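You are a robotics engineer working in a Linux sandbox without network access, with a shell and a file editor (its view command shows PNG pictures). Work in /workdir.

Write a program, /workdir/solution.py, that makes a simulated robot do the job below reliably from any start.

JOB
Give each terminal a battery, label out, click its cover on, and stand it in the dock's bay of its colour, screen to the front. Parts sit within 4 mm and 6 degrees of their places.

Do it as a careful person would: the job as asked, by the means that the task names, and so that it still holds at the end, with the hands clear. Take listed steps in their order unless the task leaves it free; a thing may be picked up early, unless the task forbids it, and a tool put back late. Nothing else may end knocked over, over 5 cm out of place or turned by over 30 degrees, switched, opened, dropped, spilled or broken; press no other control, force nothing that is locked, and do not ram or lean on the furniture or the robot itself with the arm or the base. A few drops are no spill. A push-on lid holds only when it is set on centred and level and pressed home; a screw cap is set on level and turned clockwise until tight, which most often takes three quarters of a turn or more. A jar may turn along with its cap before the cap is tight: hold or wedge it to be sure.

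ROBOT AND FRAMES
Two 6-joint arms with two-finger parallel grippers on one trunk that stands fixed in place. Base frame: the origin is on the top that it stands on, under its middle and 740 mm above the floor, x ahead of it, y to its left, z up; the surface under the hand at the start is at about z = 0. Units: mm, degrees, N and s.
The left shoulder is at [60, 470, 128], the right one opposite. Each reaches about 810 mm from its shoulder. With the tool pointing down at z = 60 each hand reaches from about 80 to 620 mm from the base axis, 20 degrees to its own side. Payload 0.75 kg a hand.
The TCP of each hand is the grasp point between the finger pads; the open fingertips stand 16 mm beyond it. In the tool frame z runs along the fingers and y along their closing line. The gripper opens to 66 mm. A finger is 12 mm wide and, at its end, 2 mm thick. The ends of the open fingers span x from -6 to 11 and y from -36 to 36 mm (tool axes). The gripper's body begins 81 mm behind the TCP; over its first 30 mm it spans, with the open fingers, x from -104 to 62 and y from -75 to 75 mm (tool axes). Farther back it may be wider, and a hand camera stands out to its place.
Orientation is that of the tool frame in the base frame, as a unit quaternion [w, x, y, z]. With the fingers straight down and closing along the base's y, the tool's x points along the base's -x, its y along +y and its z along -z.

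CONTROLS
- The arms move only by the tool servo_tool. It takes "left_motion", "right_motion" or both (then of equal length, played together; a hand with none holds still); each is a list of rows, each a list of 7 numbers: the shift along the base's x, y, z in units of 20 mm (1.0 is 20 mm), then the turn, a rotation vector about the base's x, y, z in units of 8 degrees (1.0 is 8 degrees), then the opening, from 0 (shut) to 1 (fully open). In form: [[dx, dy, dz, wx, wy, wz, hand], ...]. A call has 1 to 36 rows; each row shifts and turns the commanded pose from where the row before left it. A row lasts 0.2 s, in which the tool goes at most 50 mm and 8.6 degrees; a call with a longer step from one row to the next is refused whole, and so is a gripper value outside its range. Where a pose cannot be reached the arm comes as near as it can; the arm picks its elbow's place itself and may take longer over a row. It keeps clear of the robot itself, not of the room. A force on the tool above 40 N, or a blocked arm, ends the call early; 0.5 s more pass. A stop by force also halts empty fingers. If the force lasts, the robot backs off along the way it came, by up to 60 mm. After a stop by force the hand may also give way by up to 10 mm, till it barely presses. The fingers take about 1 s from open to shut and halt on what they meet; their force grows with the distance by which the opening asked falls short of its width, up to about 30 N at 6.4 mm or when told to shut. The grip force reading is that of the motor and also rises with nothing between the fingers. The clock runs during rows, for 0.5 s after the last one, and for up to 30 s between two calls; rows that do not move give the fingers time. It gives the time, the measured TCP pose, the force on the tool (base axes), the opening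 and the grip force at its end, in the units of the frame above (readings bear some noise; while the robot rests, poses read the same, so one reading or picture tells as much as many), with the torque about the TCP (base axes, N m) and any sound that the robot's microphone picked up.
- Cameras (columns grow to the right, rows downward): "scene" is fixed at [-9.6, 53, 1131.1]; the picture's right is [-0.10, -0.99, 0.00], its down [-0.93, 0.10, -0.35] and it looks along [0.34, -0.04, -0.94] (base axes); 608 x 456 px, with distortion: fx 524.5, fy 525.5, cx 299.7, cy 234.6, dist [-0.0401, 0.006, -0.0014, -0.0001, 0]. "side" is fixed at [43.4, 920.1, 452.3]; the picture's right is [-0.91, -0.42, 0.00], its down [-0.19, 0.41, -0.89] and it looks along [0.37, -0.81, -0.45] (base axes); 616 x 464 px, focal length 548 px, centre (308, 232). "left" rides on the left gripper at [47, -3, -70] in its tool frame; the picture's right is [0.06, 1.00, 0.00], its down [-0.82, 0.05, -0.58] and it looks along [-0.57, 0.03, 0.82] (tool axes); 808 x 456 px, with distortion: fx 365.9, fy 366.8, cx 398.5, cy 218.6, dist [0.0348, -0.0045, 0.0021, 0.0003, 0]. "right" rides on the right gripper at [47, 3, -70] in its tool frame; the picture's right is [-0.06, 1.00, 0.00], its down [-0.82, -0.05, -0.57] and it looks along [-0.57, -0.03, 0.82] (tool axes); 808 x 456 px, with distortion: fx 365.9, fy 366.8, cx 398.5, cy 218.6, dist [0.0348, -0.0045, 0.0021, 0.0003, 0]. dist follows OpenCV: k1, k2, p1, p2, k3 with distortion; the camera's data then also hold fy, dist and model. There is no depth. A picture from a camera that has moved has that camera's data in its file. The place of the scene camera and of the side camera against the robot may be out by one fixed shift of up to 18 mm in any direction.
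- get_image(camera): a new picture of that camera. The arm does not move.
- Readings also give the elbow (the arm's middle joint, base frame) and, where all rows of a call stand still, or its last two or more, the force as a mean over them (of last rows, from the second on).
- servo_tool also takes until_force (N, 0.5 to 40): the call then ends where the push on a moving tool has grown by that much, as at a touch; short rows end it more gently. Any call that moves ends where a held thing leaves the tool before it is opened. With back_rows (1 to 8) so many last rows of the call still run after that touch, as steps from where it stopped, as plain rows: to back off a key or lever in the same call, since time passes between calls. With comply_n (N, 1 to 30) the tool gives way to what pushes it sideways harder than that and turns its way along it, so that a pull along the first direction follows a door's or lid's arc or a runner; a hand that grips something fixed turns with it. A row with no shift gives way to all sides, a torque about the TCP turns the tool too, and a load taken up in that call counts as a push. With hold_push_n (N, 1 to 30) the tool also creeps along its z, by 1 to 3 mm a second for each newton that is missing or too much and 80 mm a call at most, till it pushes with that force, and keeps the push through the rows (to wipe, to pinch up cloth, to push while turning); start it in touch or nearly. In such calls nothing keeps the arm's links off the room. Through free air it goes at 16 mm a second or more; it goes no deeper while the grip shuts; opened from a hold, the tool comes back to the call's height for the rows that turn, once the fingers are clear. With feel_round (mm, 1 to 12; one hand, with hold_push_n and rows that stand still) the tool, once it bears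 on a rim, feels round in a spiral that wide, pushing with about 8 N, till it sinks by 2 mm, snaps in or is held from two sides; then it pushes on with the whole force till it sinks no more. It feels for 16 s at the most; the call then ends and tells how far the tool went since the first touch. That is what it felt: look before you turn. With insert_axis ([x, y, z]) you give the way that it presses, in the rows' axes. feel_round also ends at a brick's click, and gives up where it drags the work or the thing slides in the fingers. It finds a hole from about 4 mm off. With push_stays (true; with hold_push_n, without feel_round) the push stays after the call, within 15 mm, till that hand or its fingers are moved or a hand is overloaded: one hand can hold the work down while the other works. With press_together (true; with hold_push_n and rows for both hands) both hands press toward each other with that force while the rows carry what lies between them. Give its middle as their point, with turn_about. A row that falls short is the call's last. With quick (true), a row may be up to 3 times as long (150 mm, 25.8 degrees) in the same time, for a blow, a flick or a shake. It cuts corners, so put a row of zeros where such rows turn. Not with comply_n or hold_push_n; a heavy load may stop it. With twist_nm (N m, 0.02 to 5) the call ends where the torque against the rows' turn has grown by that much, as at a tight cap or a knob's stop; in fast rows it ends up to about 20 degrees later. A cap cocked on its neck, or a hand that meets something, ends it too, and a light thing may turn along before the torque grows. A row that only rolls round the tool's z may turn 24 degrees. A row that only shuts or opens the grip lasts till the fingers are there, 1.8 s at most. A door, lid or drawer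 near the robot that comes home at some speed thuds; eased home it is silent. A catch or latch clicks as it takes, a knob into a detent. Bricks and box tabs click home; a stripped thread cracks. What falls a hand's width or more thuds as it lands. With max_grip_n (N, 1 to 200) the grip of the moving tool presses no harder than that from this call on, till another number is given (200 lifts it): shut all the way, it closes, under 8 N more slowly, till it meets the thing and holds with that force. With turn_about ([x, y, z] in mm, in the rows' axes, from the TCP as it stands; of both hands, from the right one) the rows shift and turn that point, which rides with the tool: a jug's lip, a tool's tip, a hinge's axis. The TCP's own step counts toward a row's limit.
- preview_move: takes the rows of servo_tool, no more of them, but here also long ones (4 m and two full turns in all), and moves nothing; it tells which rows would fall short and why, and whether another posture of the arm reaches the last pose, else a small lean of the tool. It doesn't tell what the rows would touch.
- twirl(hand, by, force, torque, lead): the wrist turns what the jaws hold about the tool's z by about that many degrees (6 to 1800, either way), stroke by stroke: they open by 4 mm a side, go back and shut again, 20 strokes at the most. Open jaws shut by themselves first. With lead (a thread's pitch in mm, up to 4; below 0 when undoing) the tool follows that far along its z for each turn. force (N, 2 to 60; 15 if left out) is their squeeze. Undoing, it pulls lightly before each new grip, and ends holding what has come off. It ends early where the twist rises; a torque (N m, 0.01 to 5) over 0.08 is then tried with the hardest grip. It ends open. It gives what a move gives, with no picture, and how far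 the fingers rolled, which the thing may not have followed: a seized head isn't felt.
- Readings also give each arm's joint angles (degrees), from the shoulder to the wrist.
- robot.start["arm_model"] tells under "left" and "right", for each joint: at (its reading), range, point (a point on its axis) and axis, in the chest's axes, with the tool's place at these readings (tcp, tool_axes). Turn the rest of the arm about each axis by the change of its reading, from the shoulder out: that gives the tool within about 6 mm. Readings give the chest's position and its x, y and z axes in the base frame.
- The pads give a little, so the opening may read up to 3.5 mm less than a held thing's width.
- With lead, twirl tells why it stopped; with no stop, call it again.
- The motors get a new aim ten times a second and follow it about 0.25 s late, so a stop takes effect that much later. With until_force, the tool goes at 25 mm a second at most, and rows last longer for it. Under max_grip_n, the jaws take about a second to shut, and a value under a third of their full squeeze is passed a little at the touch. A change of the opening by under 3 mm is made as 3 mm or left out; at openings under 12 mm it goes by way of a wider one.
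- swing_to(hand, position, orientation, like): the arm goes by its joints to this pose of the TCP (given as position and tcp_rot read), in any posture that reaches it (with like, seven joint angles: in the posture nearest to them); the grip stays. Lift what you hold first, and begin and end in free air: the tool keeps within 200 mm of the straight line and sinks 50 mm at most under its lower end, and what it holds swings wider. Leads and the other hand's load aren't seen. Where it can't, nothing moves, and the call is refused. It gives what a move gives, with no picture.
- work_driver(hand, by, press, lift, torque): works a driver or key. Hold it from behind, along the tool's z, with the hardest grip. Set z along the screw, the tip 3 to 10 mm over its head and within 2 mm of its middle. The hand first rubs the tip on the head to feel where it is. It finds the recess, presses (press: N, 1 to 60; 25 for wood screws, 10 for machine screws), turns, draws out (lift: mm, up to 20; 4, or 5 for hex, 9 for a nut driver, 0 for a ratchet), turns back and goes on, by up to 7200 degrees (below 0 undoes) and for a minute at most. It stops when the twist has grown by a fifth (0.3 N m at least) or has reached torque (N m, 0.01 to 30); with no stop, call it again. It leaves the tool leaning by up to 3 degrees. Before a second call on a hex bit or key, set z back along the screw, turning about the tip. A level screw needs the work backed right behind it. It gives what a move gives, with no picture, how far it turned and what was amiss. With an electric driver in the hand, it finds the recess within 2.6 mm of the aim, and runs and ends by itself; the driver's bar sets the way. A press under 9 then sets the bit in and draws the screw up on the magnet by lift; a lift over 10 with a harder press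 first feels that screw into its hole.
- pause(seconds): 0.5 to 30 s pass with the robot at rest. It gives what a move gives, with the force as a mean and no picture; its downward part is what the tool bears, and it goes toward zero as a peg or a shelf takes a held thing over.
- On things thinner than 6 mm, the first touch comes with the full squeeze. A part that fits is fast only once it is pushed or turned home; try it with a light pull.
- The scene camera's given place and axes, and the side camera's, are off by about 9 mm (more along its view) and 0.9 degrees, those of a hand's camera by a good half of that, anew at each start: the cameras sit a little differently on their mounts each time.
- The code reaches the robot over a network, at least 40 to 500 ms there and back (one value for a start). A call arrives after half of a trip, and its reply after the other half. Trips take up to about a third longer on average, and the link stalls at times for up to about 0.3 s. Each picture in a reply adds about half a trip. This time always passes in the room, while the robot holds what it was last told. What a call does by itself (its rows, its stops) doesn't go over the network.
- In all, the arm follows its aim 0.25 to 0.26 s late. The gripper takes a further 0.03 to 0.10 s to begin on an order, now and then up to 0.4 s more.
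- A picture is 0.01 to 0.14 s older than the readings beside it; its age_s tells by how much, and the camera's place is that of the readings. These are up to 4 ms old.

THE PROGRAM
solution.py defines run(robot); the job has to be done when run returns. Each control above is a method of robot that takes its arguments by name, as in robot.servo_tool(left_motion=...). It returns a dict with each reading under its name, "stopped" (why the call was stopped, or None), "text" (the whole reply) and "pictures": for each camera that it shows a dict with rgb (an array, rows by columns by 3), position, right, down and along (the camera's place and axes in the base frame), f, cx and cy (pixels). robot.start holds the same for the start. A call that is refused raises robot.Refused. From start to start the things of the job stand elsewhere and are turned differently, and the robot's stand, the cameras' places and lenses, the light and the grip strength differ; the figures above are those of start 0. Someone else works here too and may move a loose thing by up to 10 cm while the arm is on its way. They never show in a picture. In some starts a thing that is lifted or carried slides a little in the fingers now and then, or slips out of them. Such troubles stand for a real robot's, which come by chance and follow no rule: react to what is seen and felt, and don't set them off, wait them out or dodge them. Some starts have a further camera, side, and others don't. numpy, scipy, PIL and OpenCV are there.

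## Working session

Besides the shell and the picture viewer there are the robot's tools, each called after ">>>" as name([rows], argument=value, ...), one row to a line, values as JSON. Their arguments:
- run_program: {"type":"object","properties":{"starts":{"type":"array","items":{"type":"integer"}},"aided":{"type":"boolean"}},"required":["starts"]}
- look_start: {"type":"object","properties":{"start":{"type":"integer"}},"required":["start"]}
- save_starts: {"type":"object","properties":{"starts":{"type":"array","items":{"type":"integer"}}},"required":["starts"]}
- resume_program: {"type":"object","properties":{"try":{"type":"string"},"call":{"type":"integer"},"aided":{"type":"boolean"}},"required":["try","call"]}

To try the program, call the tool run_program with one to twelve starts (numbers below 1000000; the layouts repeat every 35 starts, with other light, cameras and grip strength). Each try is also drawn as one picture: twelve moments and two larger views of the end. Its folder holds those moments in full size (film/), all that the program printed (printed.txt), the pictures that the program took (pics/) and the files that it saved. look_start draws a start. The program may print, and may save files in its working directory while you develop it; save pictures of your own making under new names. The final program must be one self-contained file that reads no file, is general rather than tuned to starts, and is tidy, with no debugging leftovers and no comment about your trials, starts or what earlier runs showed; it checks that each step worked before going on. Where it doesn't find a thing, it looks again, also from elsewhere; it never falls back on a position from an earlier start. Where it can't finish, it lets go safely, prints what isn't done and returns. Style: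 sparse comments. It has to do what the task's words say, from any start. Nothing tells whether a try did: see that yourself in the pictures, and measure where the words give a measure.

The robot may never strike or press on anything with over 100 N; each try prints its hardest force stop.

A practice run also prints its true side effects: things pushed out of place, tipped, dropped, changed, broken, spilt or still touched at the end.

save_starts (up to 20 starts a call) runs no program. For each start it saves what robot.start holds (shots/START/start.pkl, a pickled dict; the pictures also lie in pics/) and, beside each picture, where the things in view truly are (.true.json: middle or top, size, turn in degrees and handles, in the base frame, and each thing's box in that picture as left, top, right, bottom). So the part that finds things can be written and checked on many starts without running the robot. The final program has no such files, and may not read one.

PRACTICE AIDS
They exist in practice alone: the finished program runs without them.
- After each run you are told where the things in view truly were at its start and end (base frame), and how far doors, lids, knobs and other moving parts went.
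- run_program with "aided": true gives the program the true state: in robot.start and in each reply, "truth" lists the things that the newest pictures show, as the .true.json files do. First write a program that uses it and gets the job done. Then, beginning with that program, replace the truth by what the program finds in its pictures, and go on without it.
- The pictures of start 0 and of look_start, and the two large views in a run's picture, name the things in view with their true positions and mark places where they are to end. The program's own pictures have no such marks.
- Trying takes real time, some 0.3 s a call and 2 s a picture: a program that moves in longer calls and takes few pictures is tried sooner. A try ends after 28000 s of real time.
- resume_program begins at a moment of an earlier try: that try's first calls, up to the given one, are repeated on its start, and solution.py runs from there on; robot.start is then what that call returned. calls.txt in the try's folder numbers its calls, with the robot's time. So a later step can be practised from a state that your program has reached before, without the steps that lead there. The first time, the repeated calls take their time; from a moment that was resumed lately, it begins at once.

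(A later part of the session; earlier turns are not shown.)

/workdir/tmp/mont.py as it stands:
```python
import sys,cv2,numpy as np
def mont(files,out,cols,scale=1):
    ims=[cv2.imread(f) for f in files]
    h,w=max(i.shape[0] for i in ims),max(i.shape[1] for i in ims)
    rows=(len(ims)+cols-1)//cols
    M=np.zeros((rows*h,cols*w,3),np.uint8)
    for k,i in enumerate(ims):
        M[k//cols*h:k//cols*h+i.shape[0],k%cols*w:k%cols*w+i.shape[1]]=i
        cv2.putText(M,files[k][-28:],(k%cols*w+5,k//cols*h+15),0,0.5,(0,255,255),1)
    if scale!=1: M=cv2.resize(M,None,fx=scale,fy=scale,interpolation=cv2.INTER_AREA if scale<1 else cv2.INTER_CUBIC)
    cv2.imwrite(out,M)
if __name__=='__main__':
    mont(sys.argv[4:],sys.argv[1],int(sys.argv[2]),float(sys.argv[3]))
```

View /workdir/tmp/ends050.png

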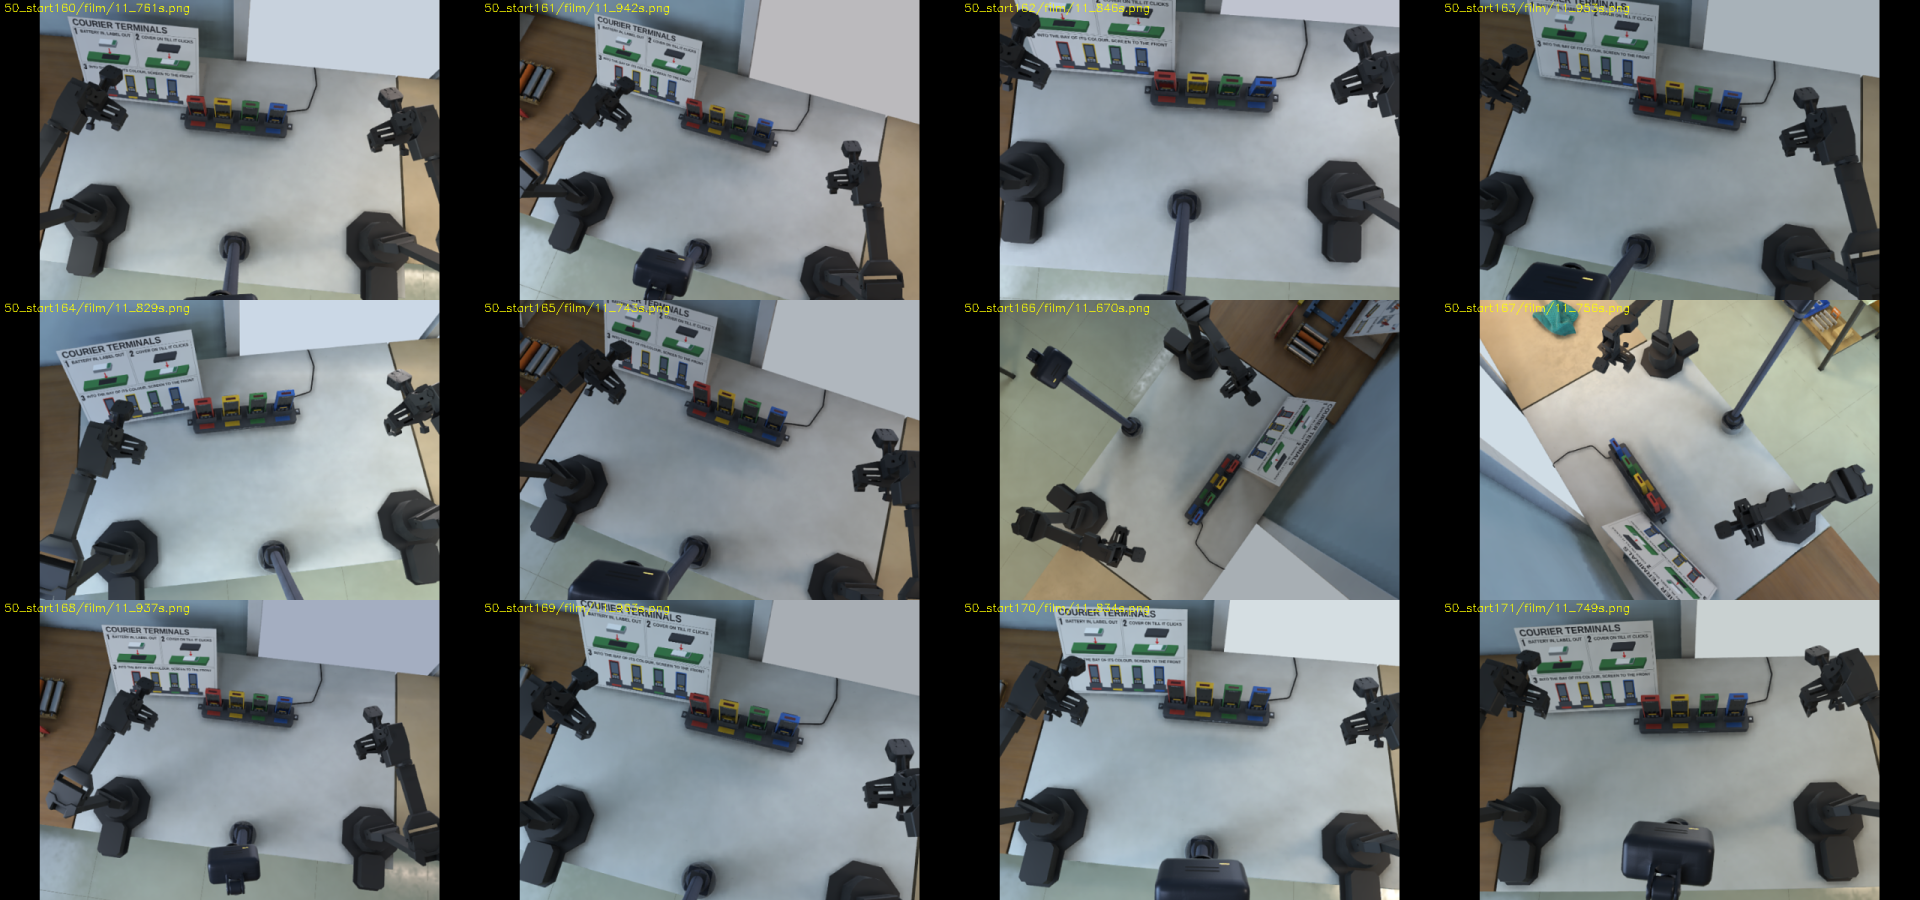

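View /workdir/runs/050_start160/film.png

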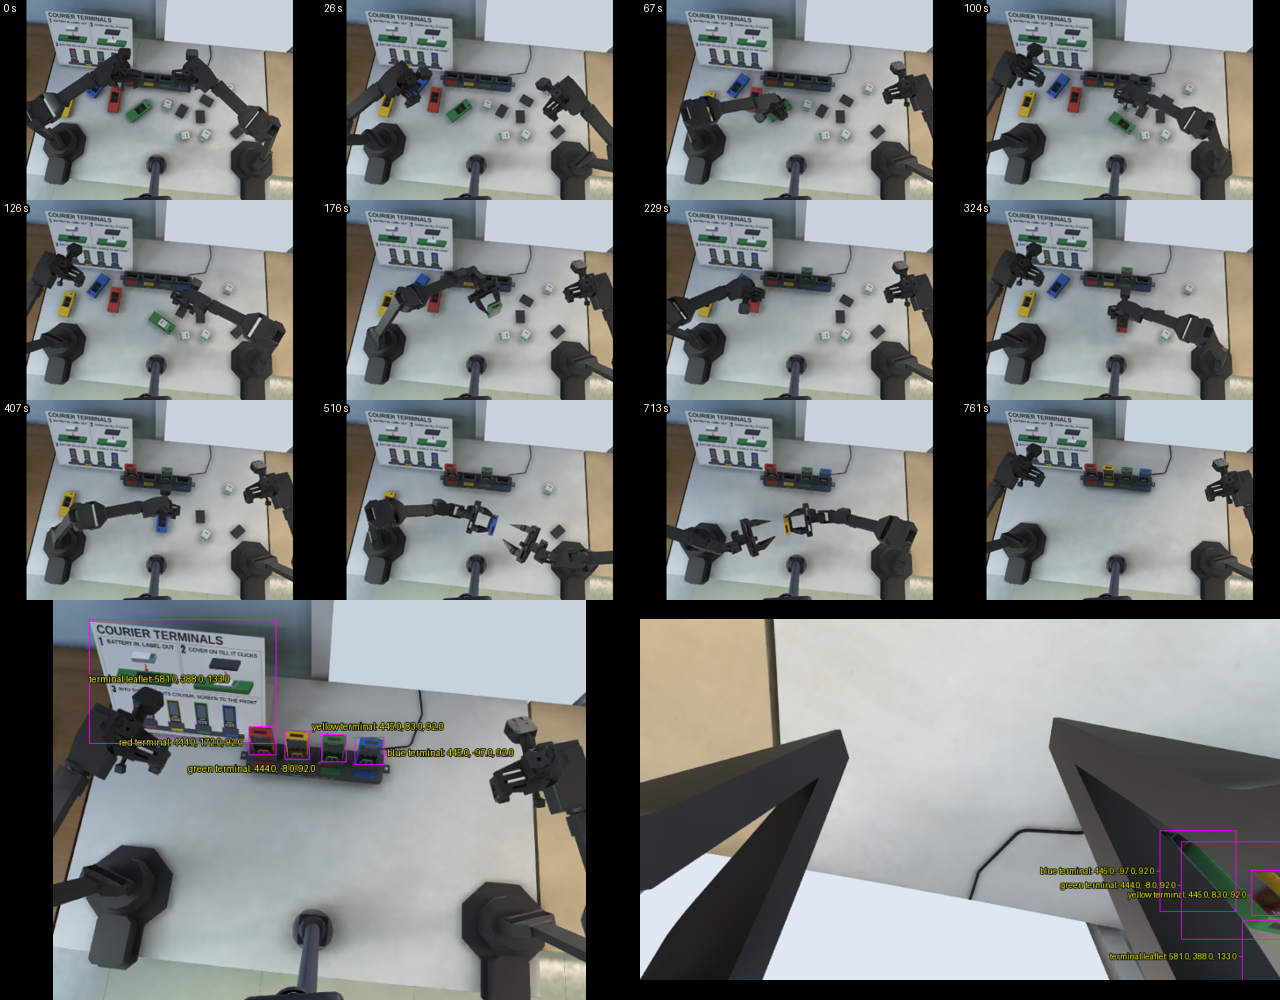

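```bash
cd /workdir/runs/050_start160/pics; /workdir/py /workdir/tmp/mont.py /workdir/tmp/m.png 3 0.6 468_right.png 504_right.png 507_right.png 518_right.png 540_left.png 555_left.png; cd ../../050_start169/pics; /workdir/py - <<'E'
import glob,cv2,numpy as np
fs=sorted(glob.glob('*.png'),key=lambda f:int(f.split('_')[0]))
fs=[f for f in fs if 330<=int(f.split('_')[0])<=500 and ('left' in f or 'right' in f)]
print(len(fs))
fs=fs[::2][:42]
M=np.zeros((6*152,7*269,3),np.uint8)
for k,f in enumerate(fs):
    t=cv2.resize(cv2.imread(f),(269,152),interpolation=cv2.INTER_AREA);cv2.putText(t,f[:-4],(3,12),0,0.45,(0,255,255),1)
    M[k//7*152:k//7*152+152,k%7*269:k%7*269+269]=t
cv2.imwrite('/workdir/tmp/m1.png',M)
E
```

```text
67
```

View /workdir/tmp/m.png

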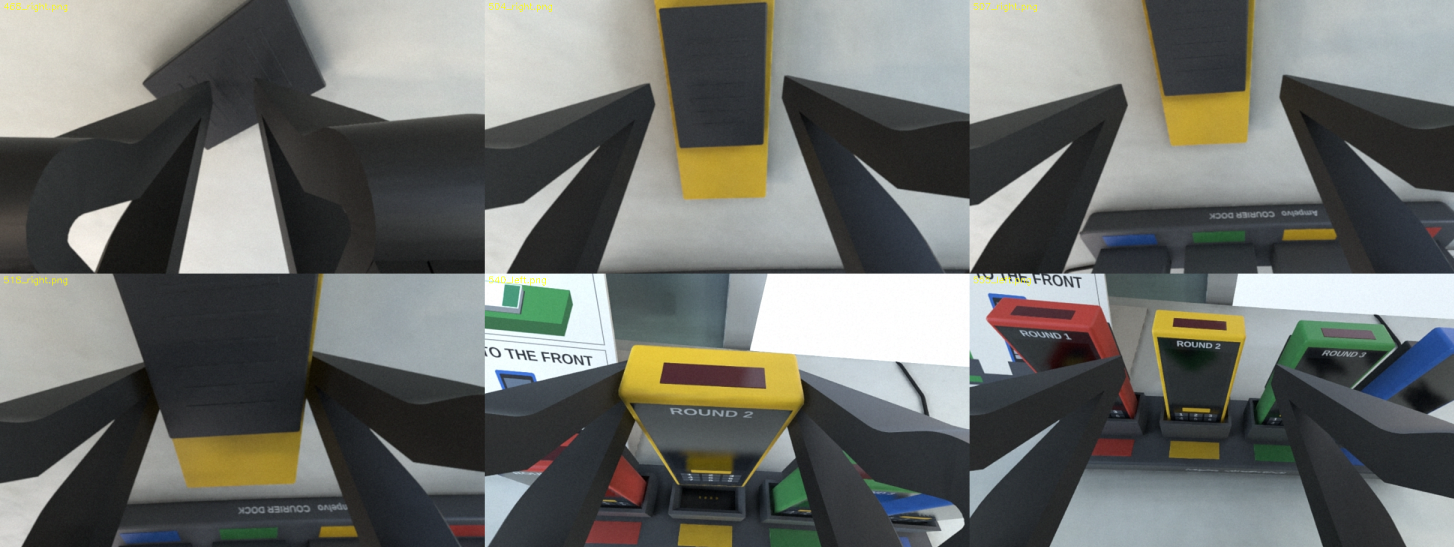

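View /workdir/tmp/m1.png

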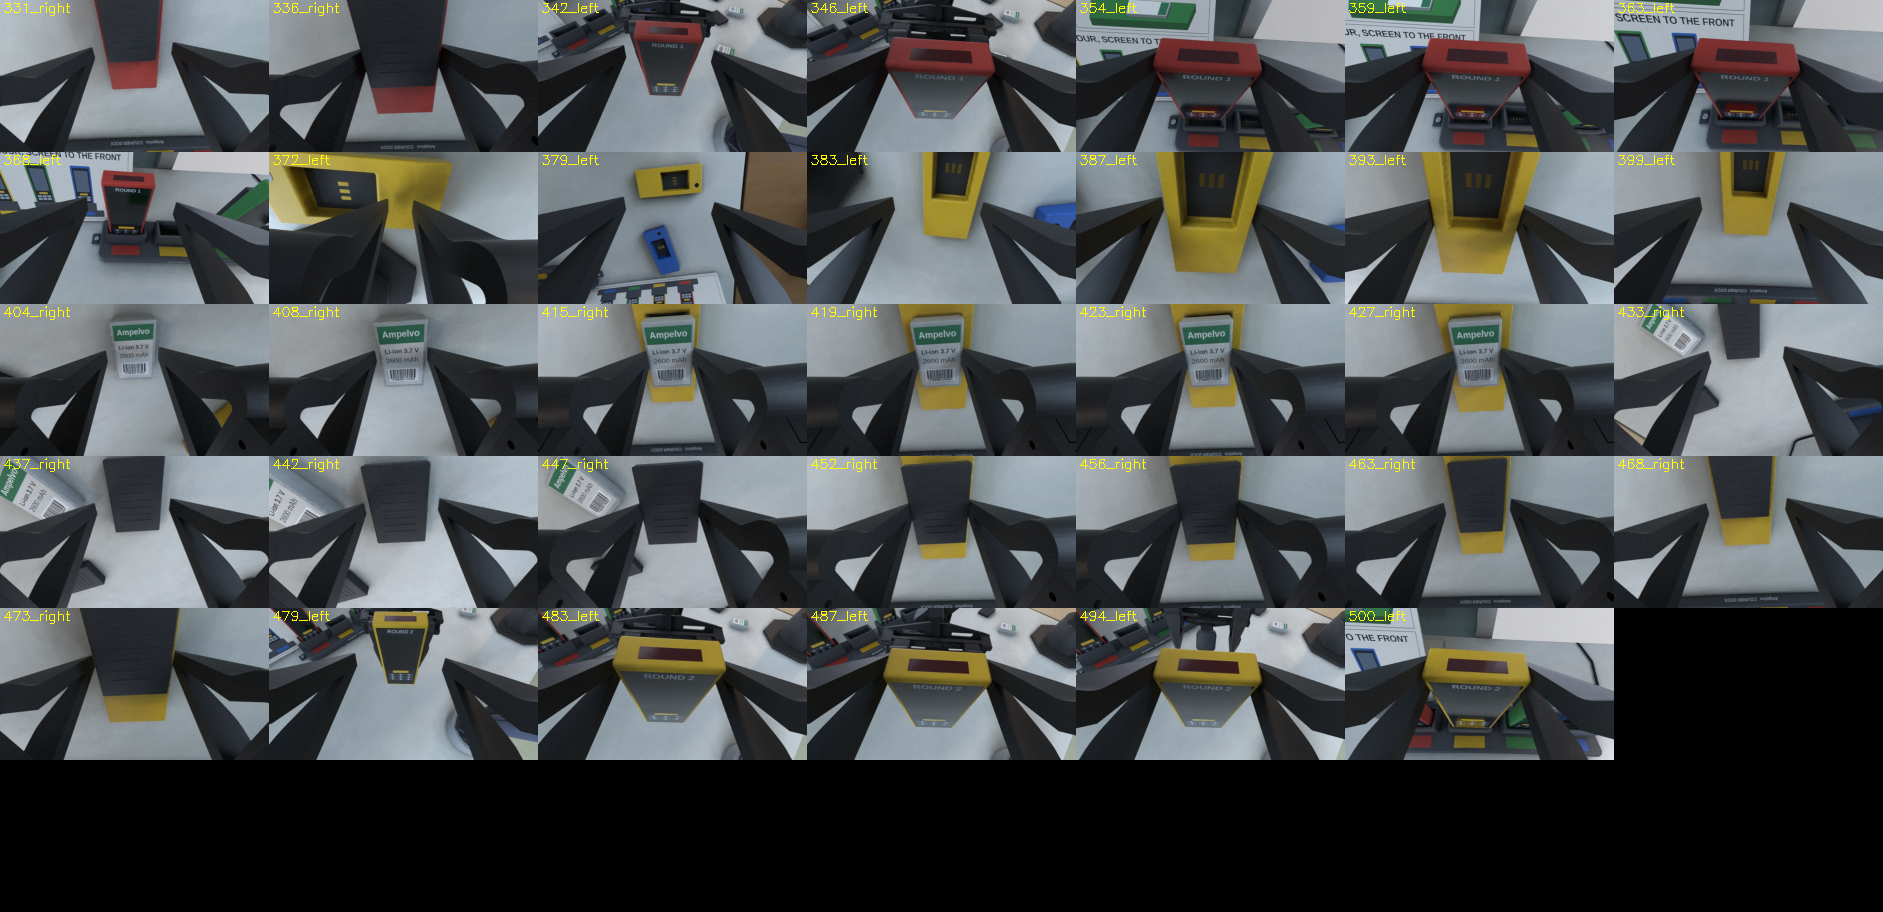

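```bash
cd /workdir/runs/050_start169/pics; /workdir/py - <<'E'
import glob,cv2,numpy as np
fs=sorted(glob.glob('*.png'),key=lambda f:int(f.split('_')[0]))
fs=[f for f in fs if 525<=int(f.split('_')[0])<=640 and ('left' in f or 'right' in f)]
print(len(fs))
fs=fs[:49]
M=np.zeros((7*152,7*269,3),np.uint8)
for k,f in enumerate(fs):
    t=cv2.resize(cv2.imread(f),(269,152),interpolation=cv2.INTER_AREA);cv2.putText(t,f[:-4],(3,12),0,0.45,(0,255,255),1)
    M[k//7*152:k//7*152+152,k%7*269:k%7*269+269]=t
cv2.imwrite('/workdir/tmp/m1.png',M)
E
cd /workdir; cmp solution.py runs/050_start169/solution.py && echo same
```

```text
46
same
```

View /workdir/tmp/m1.png

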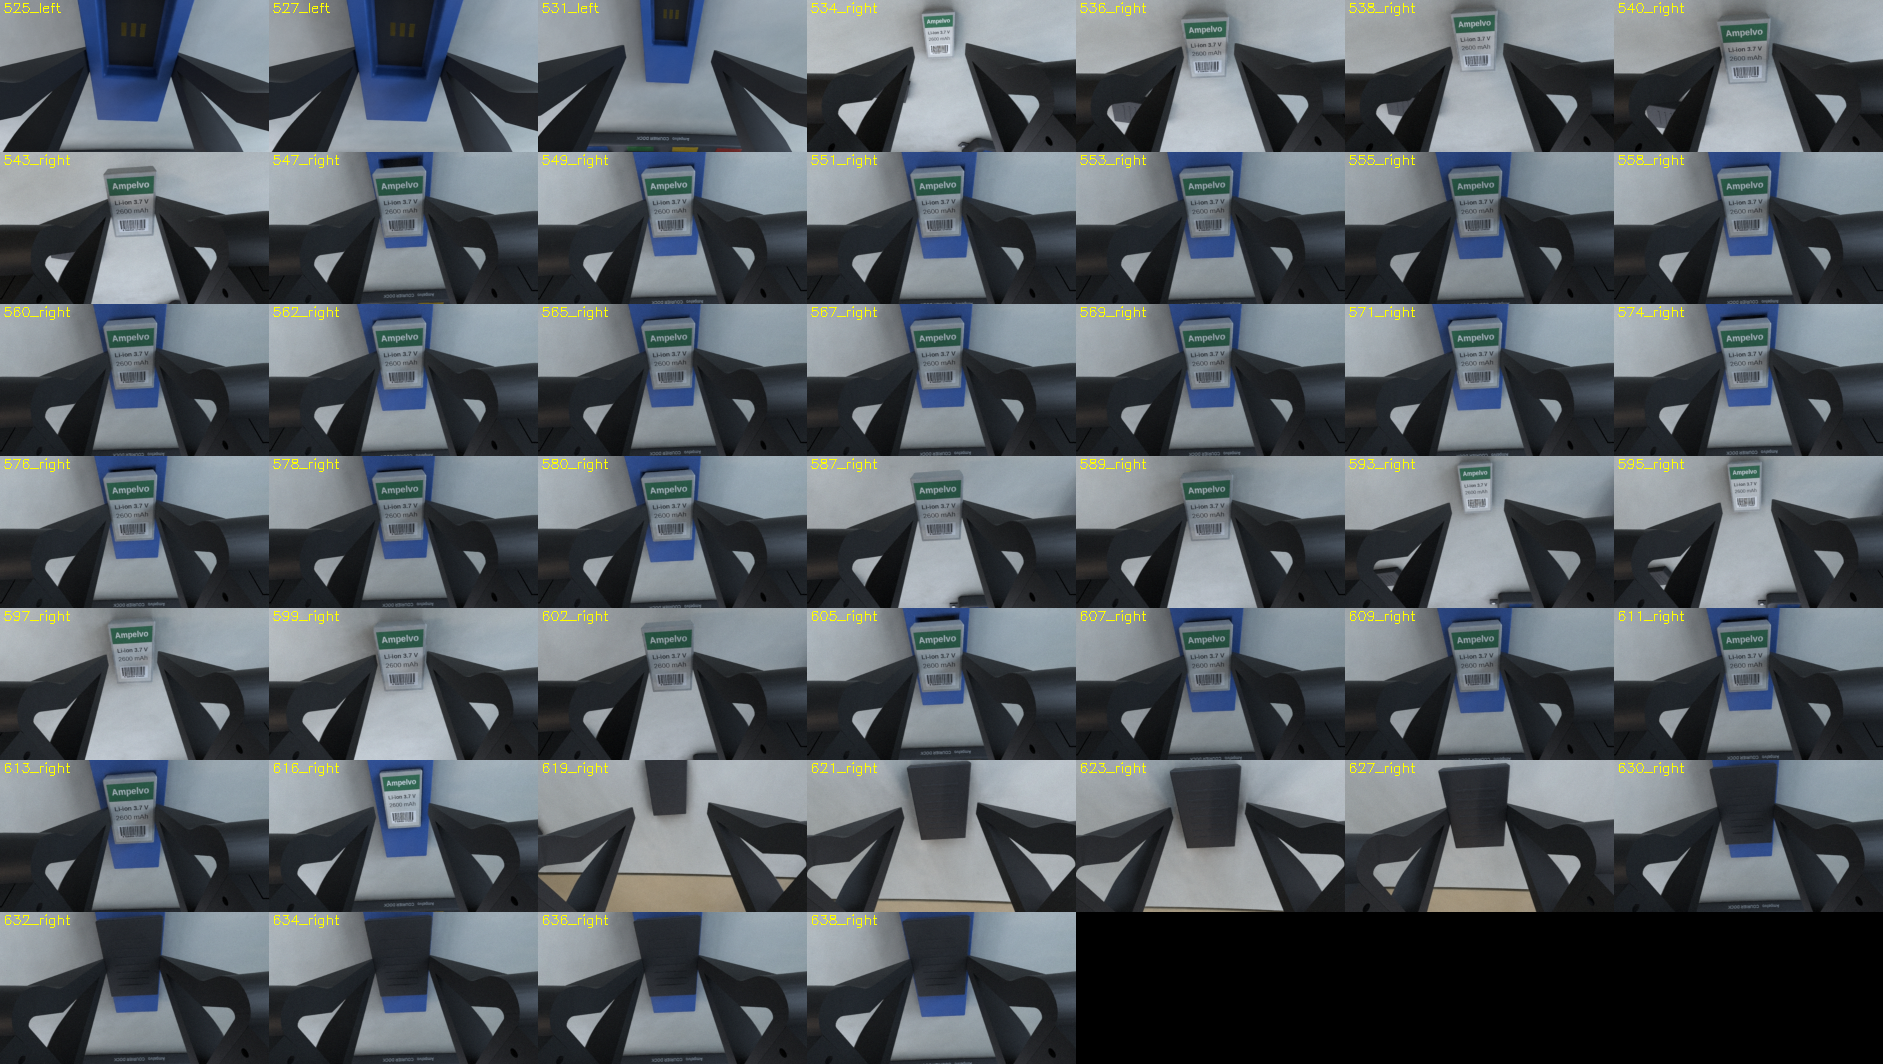

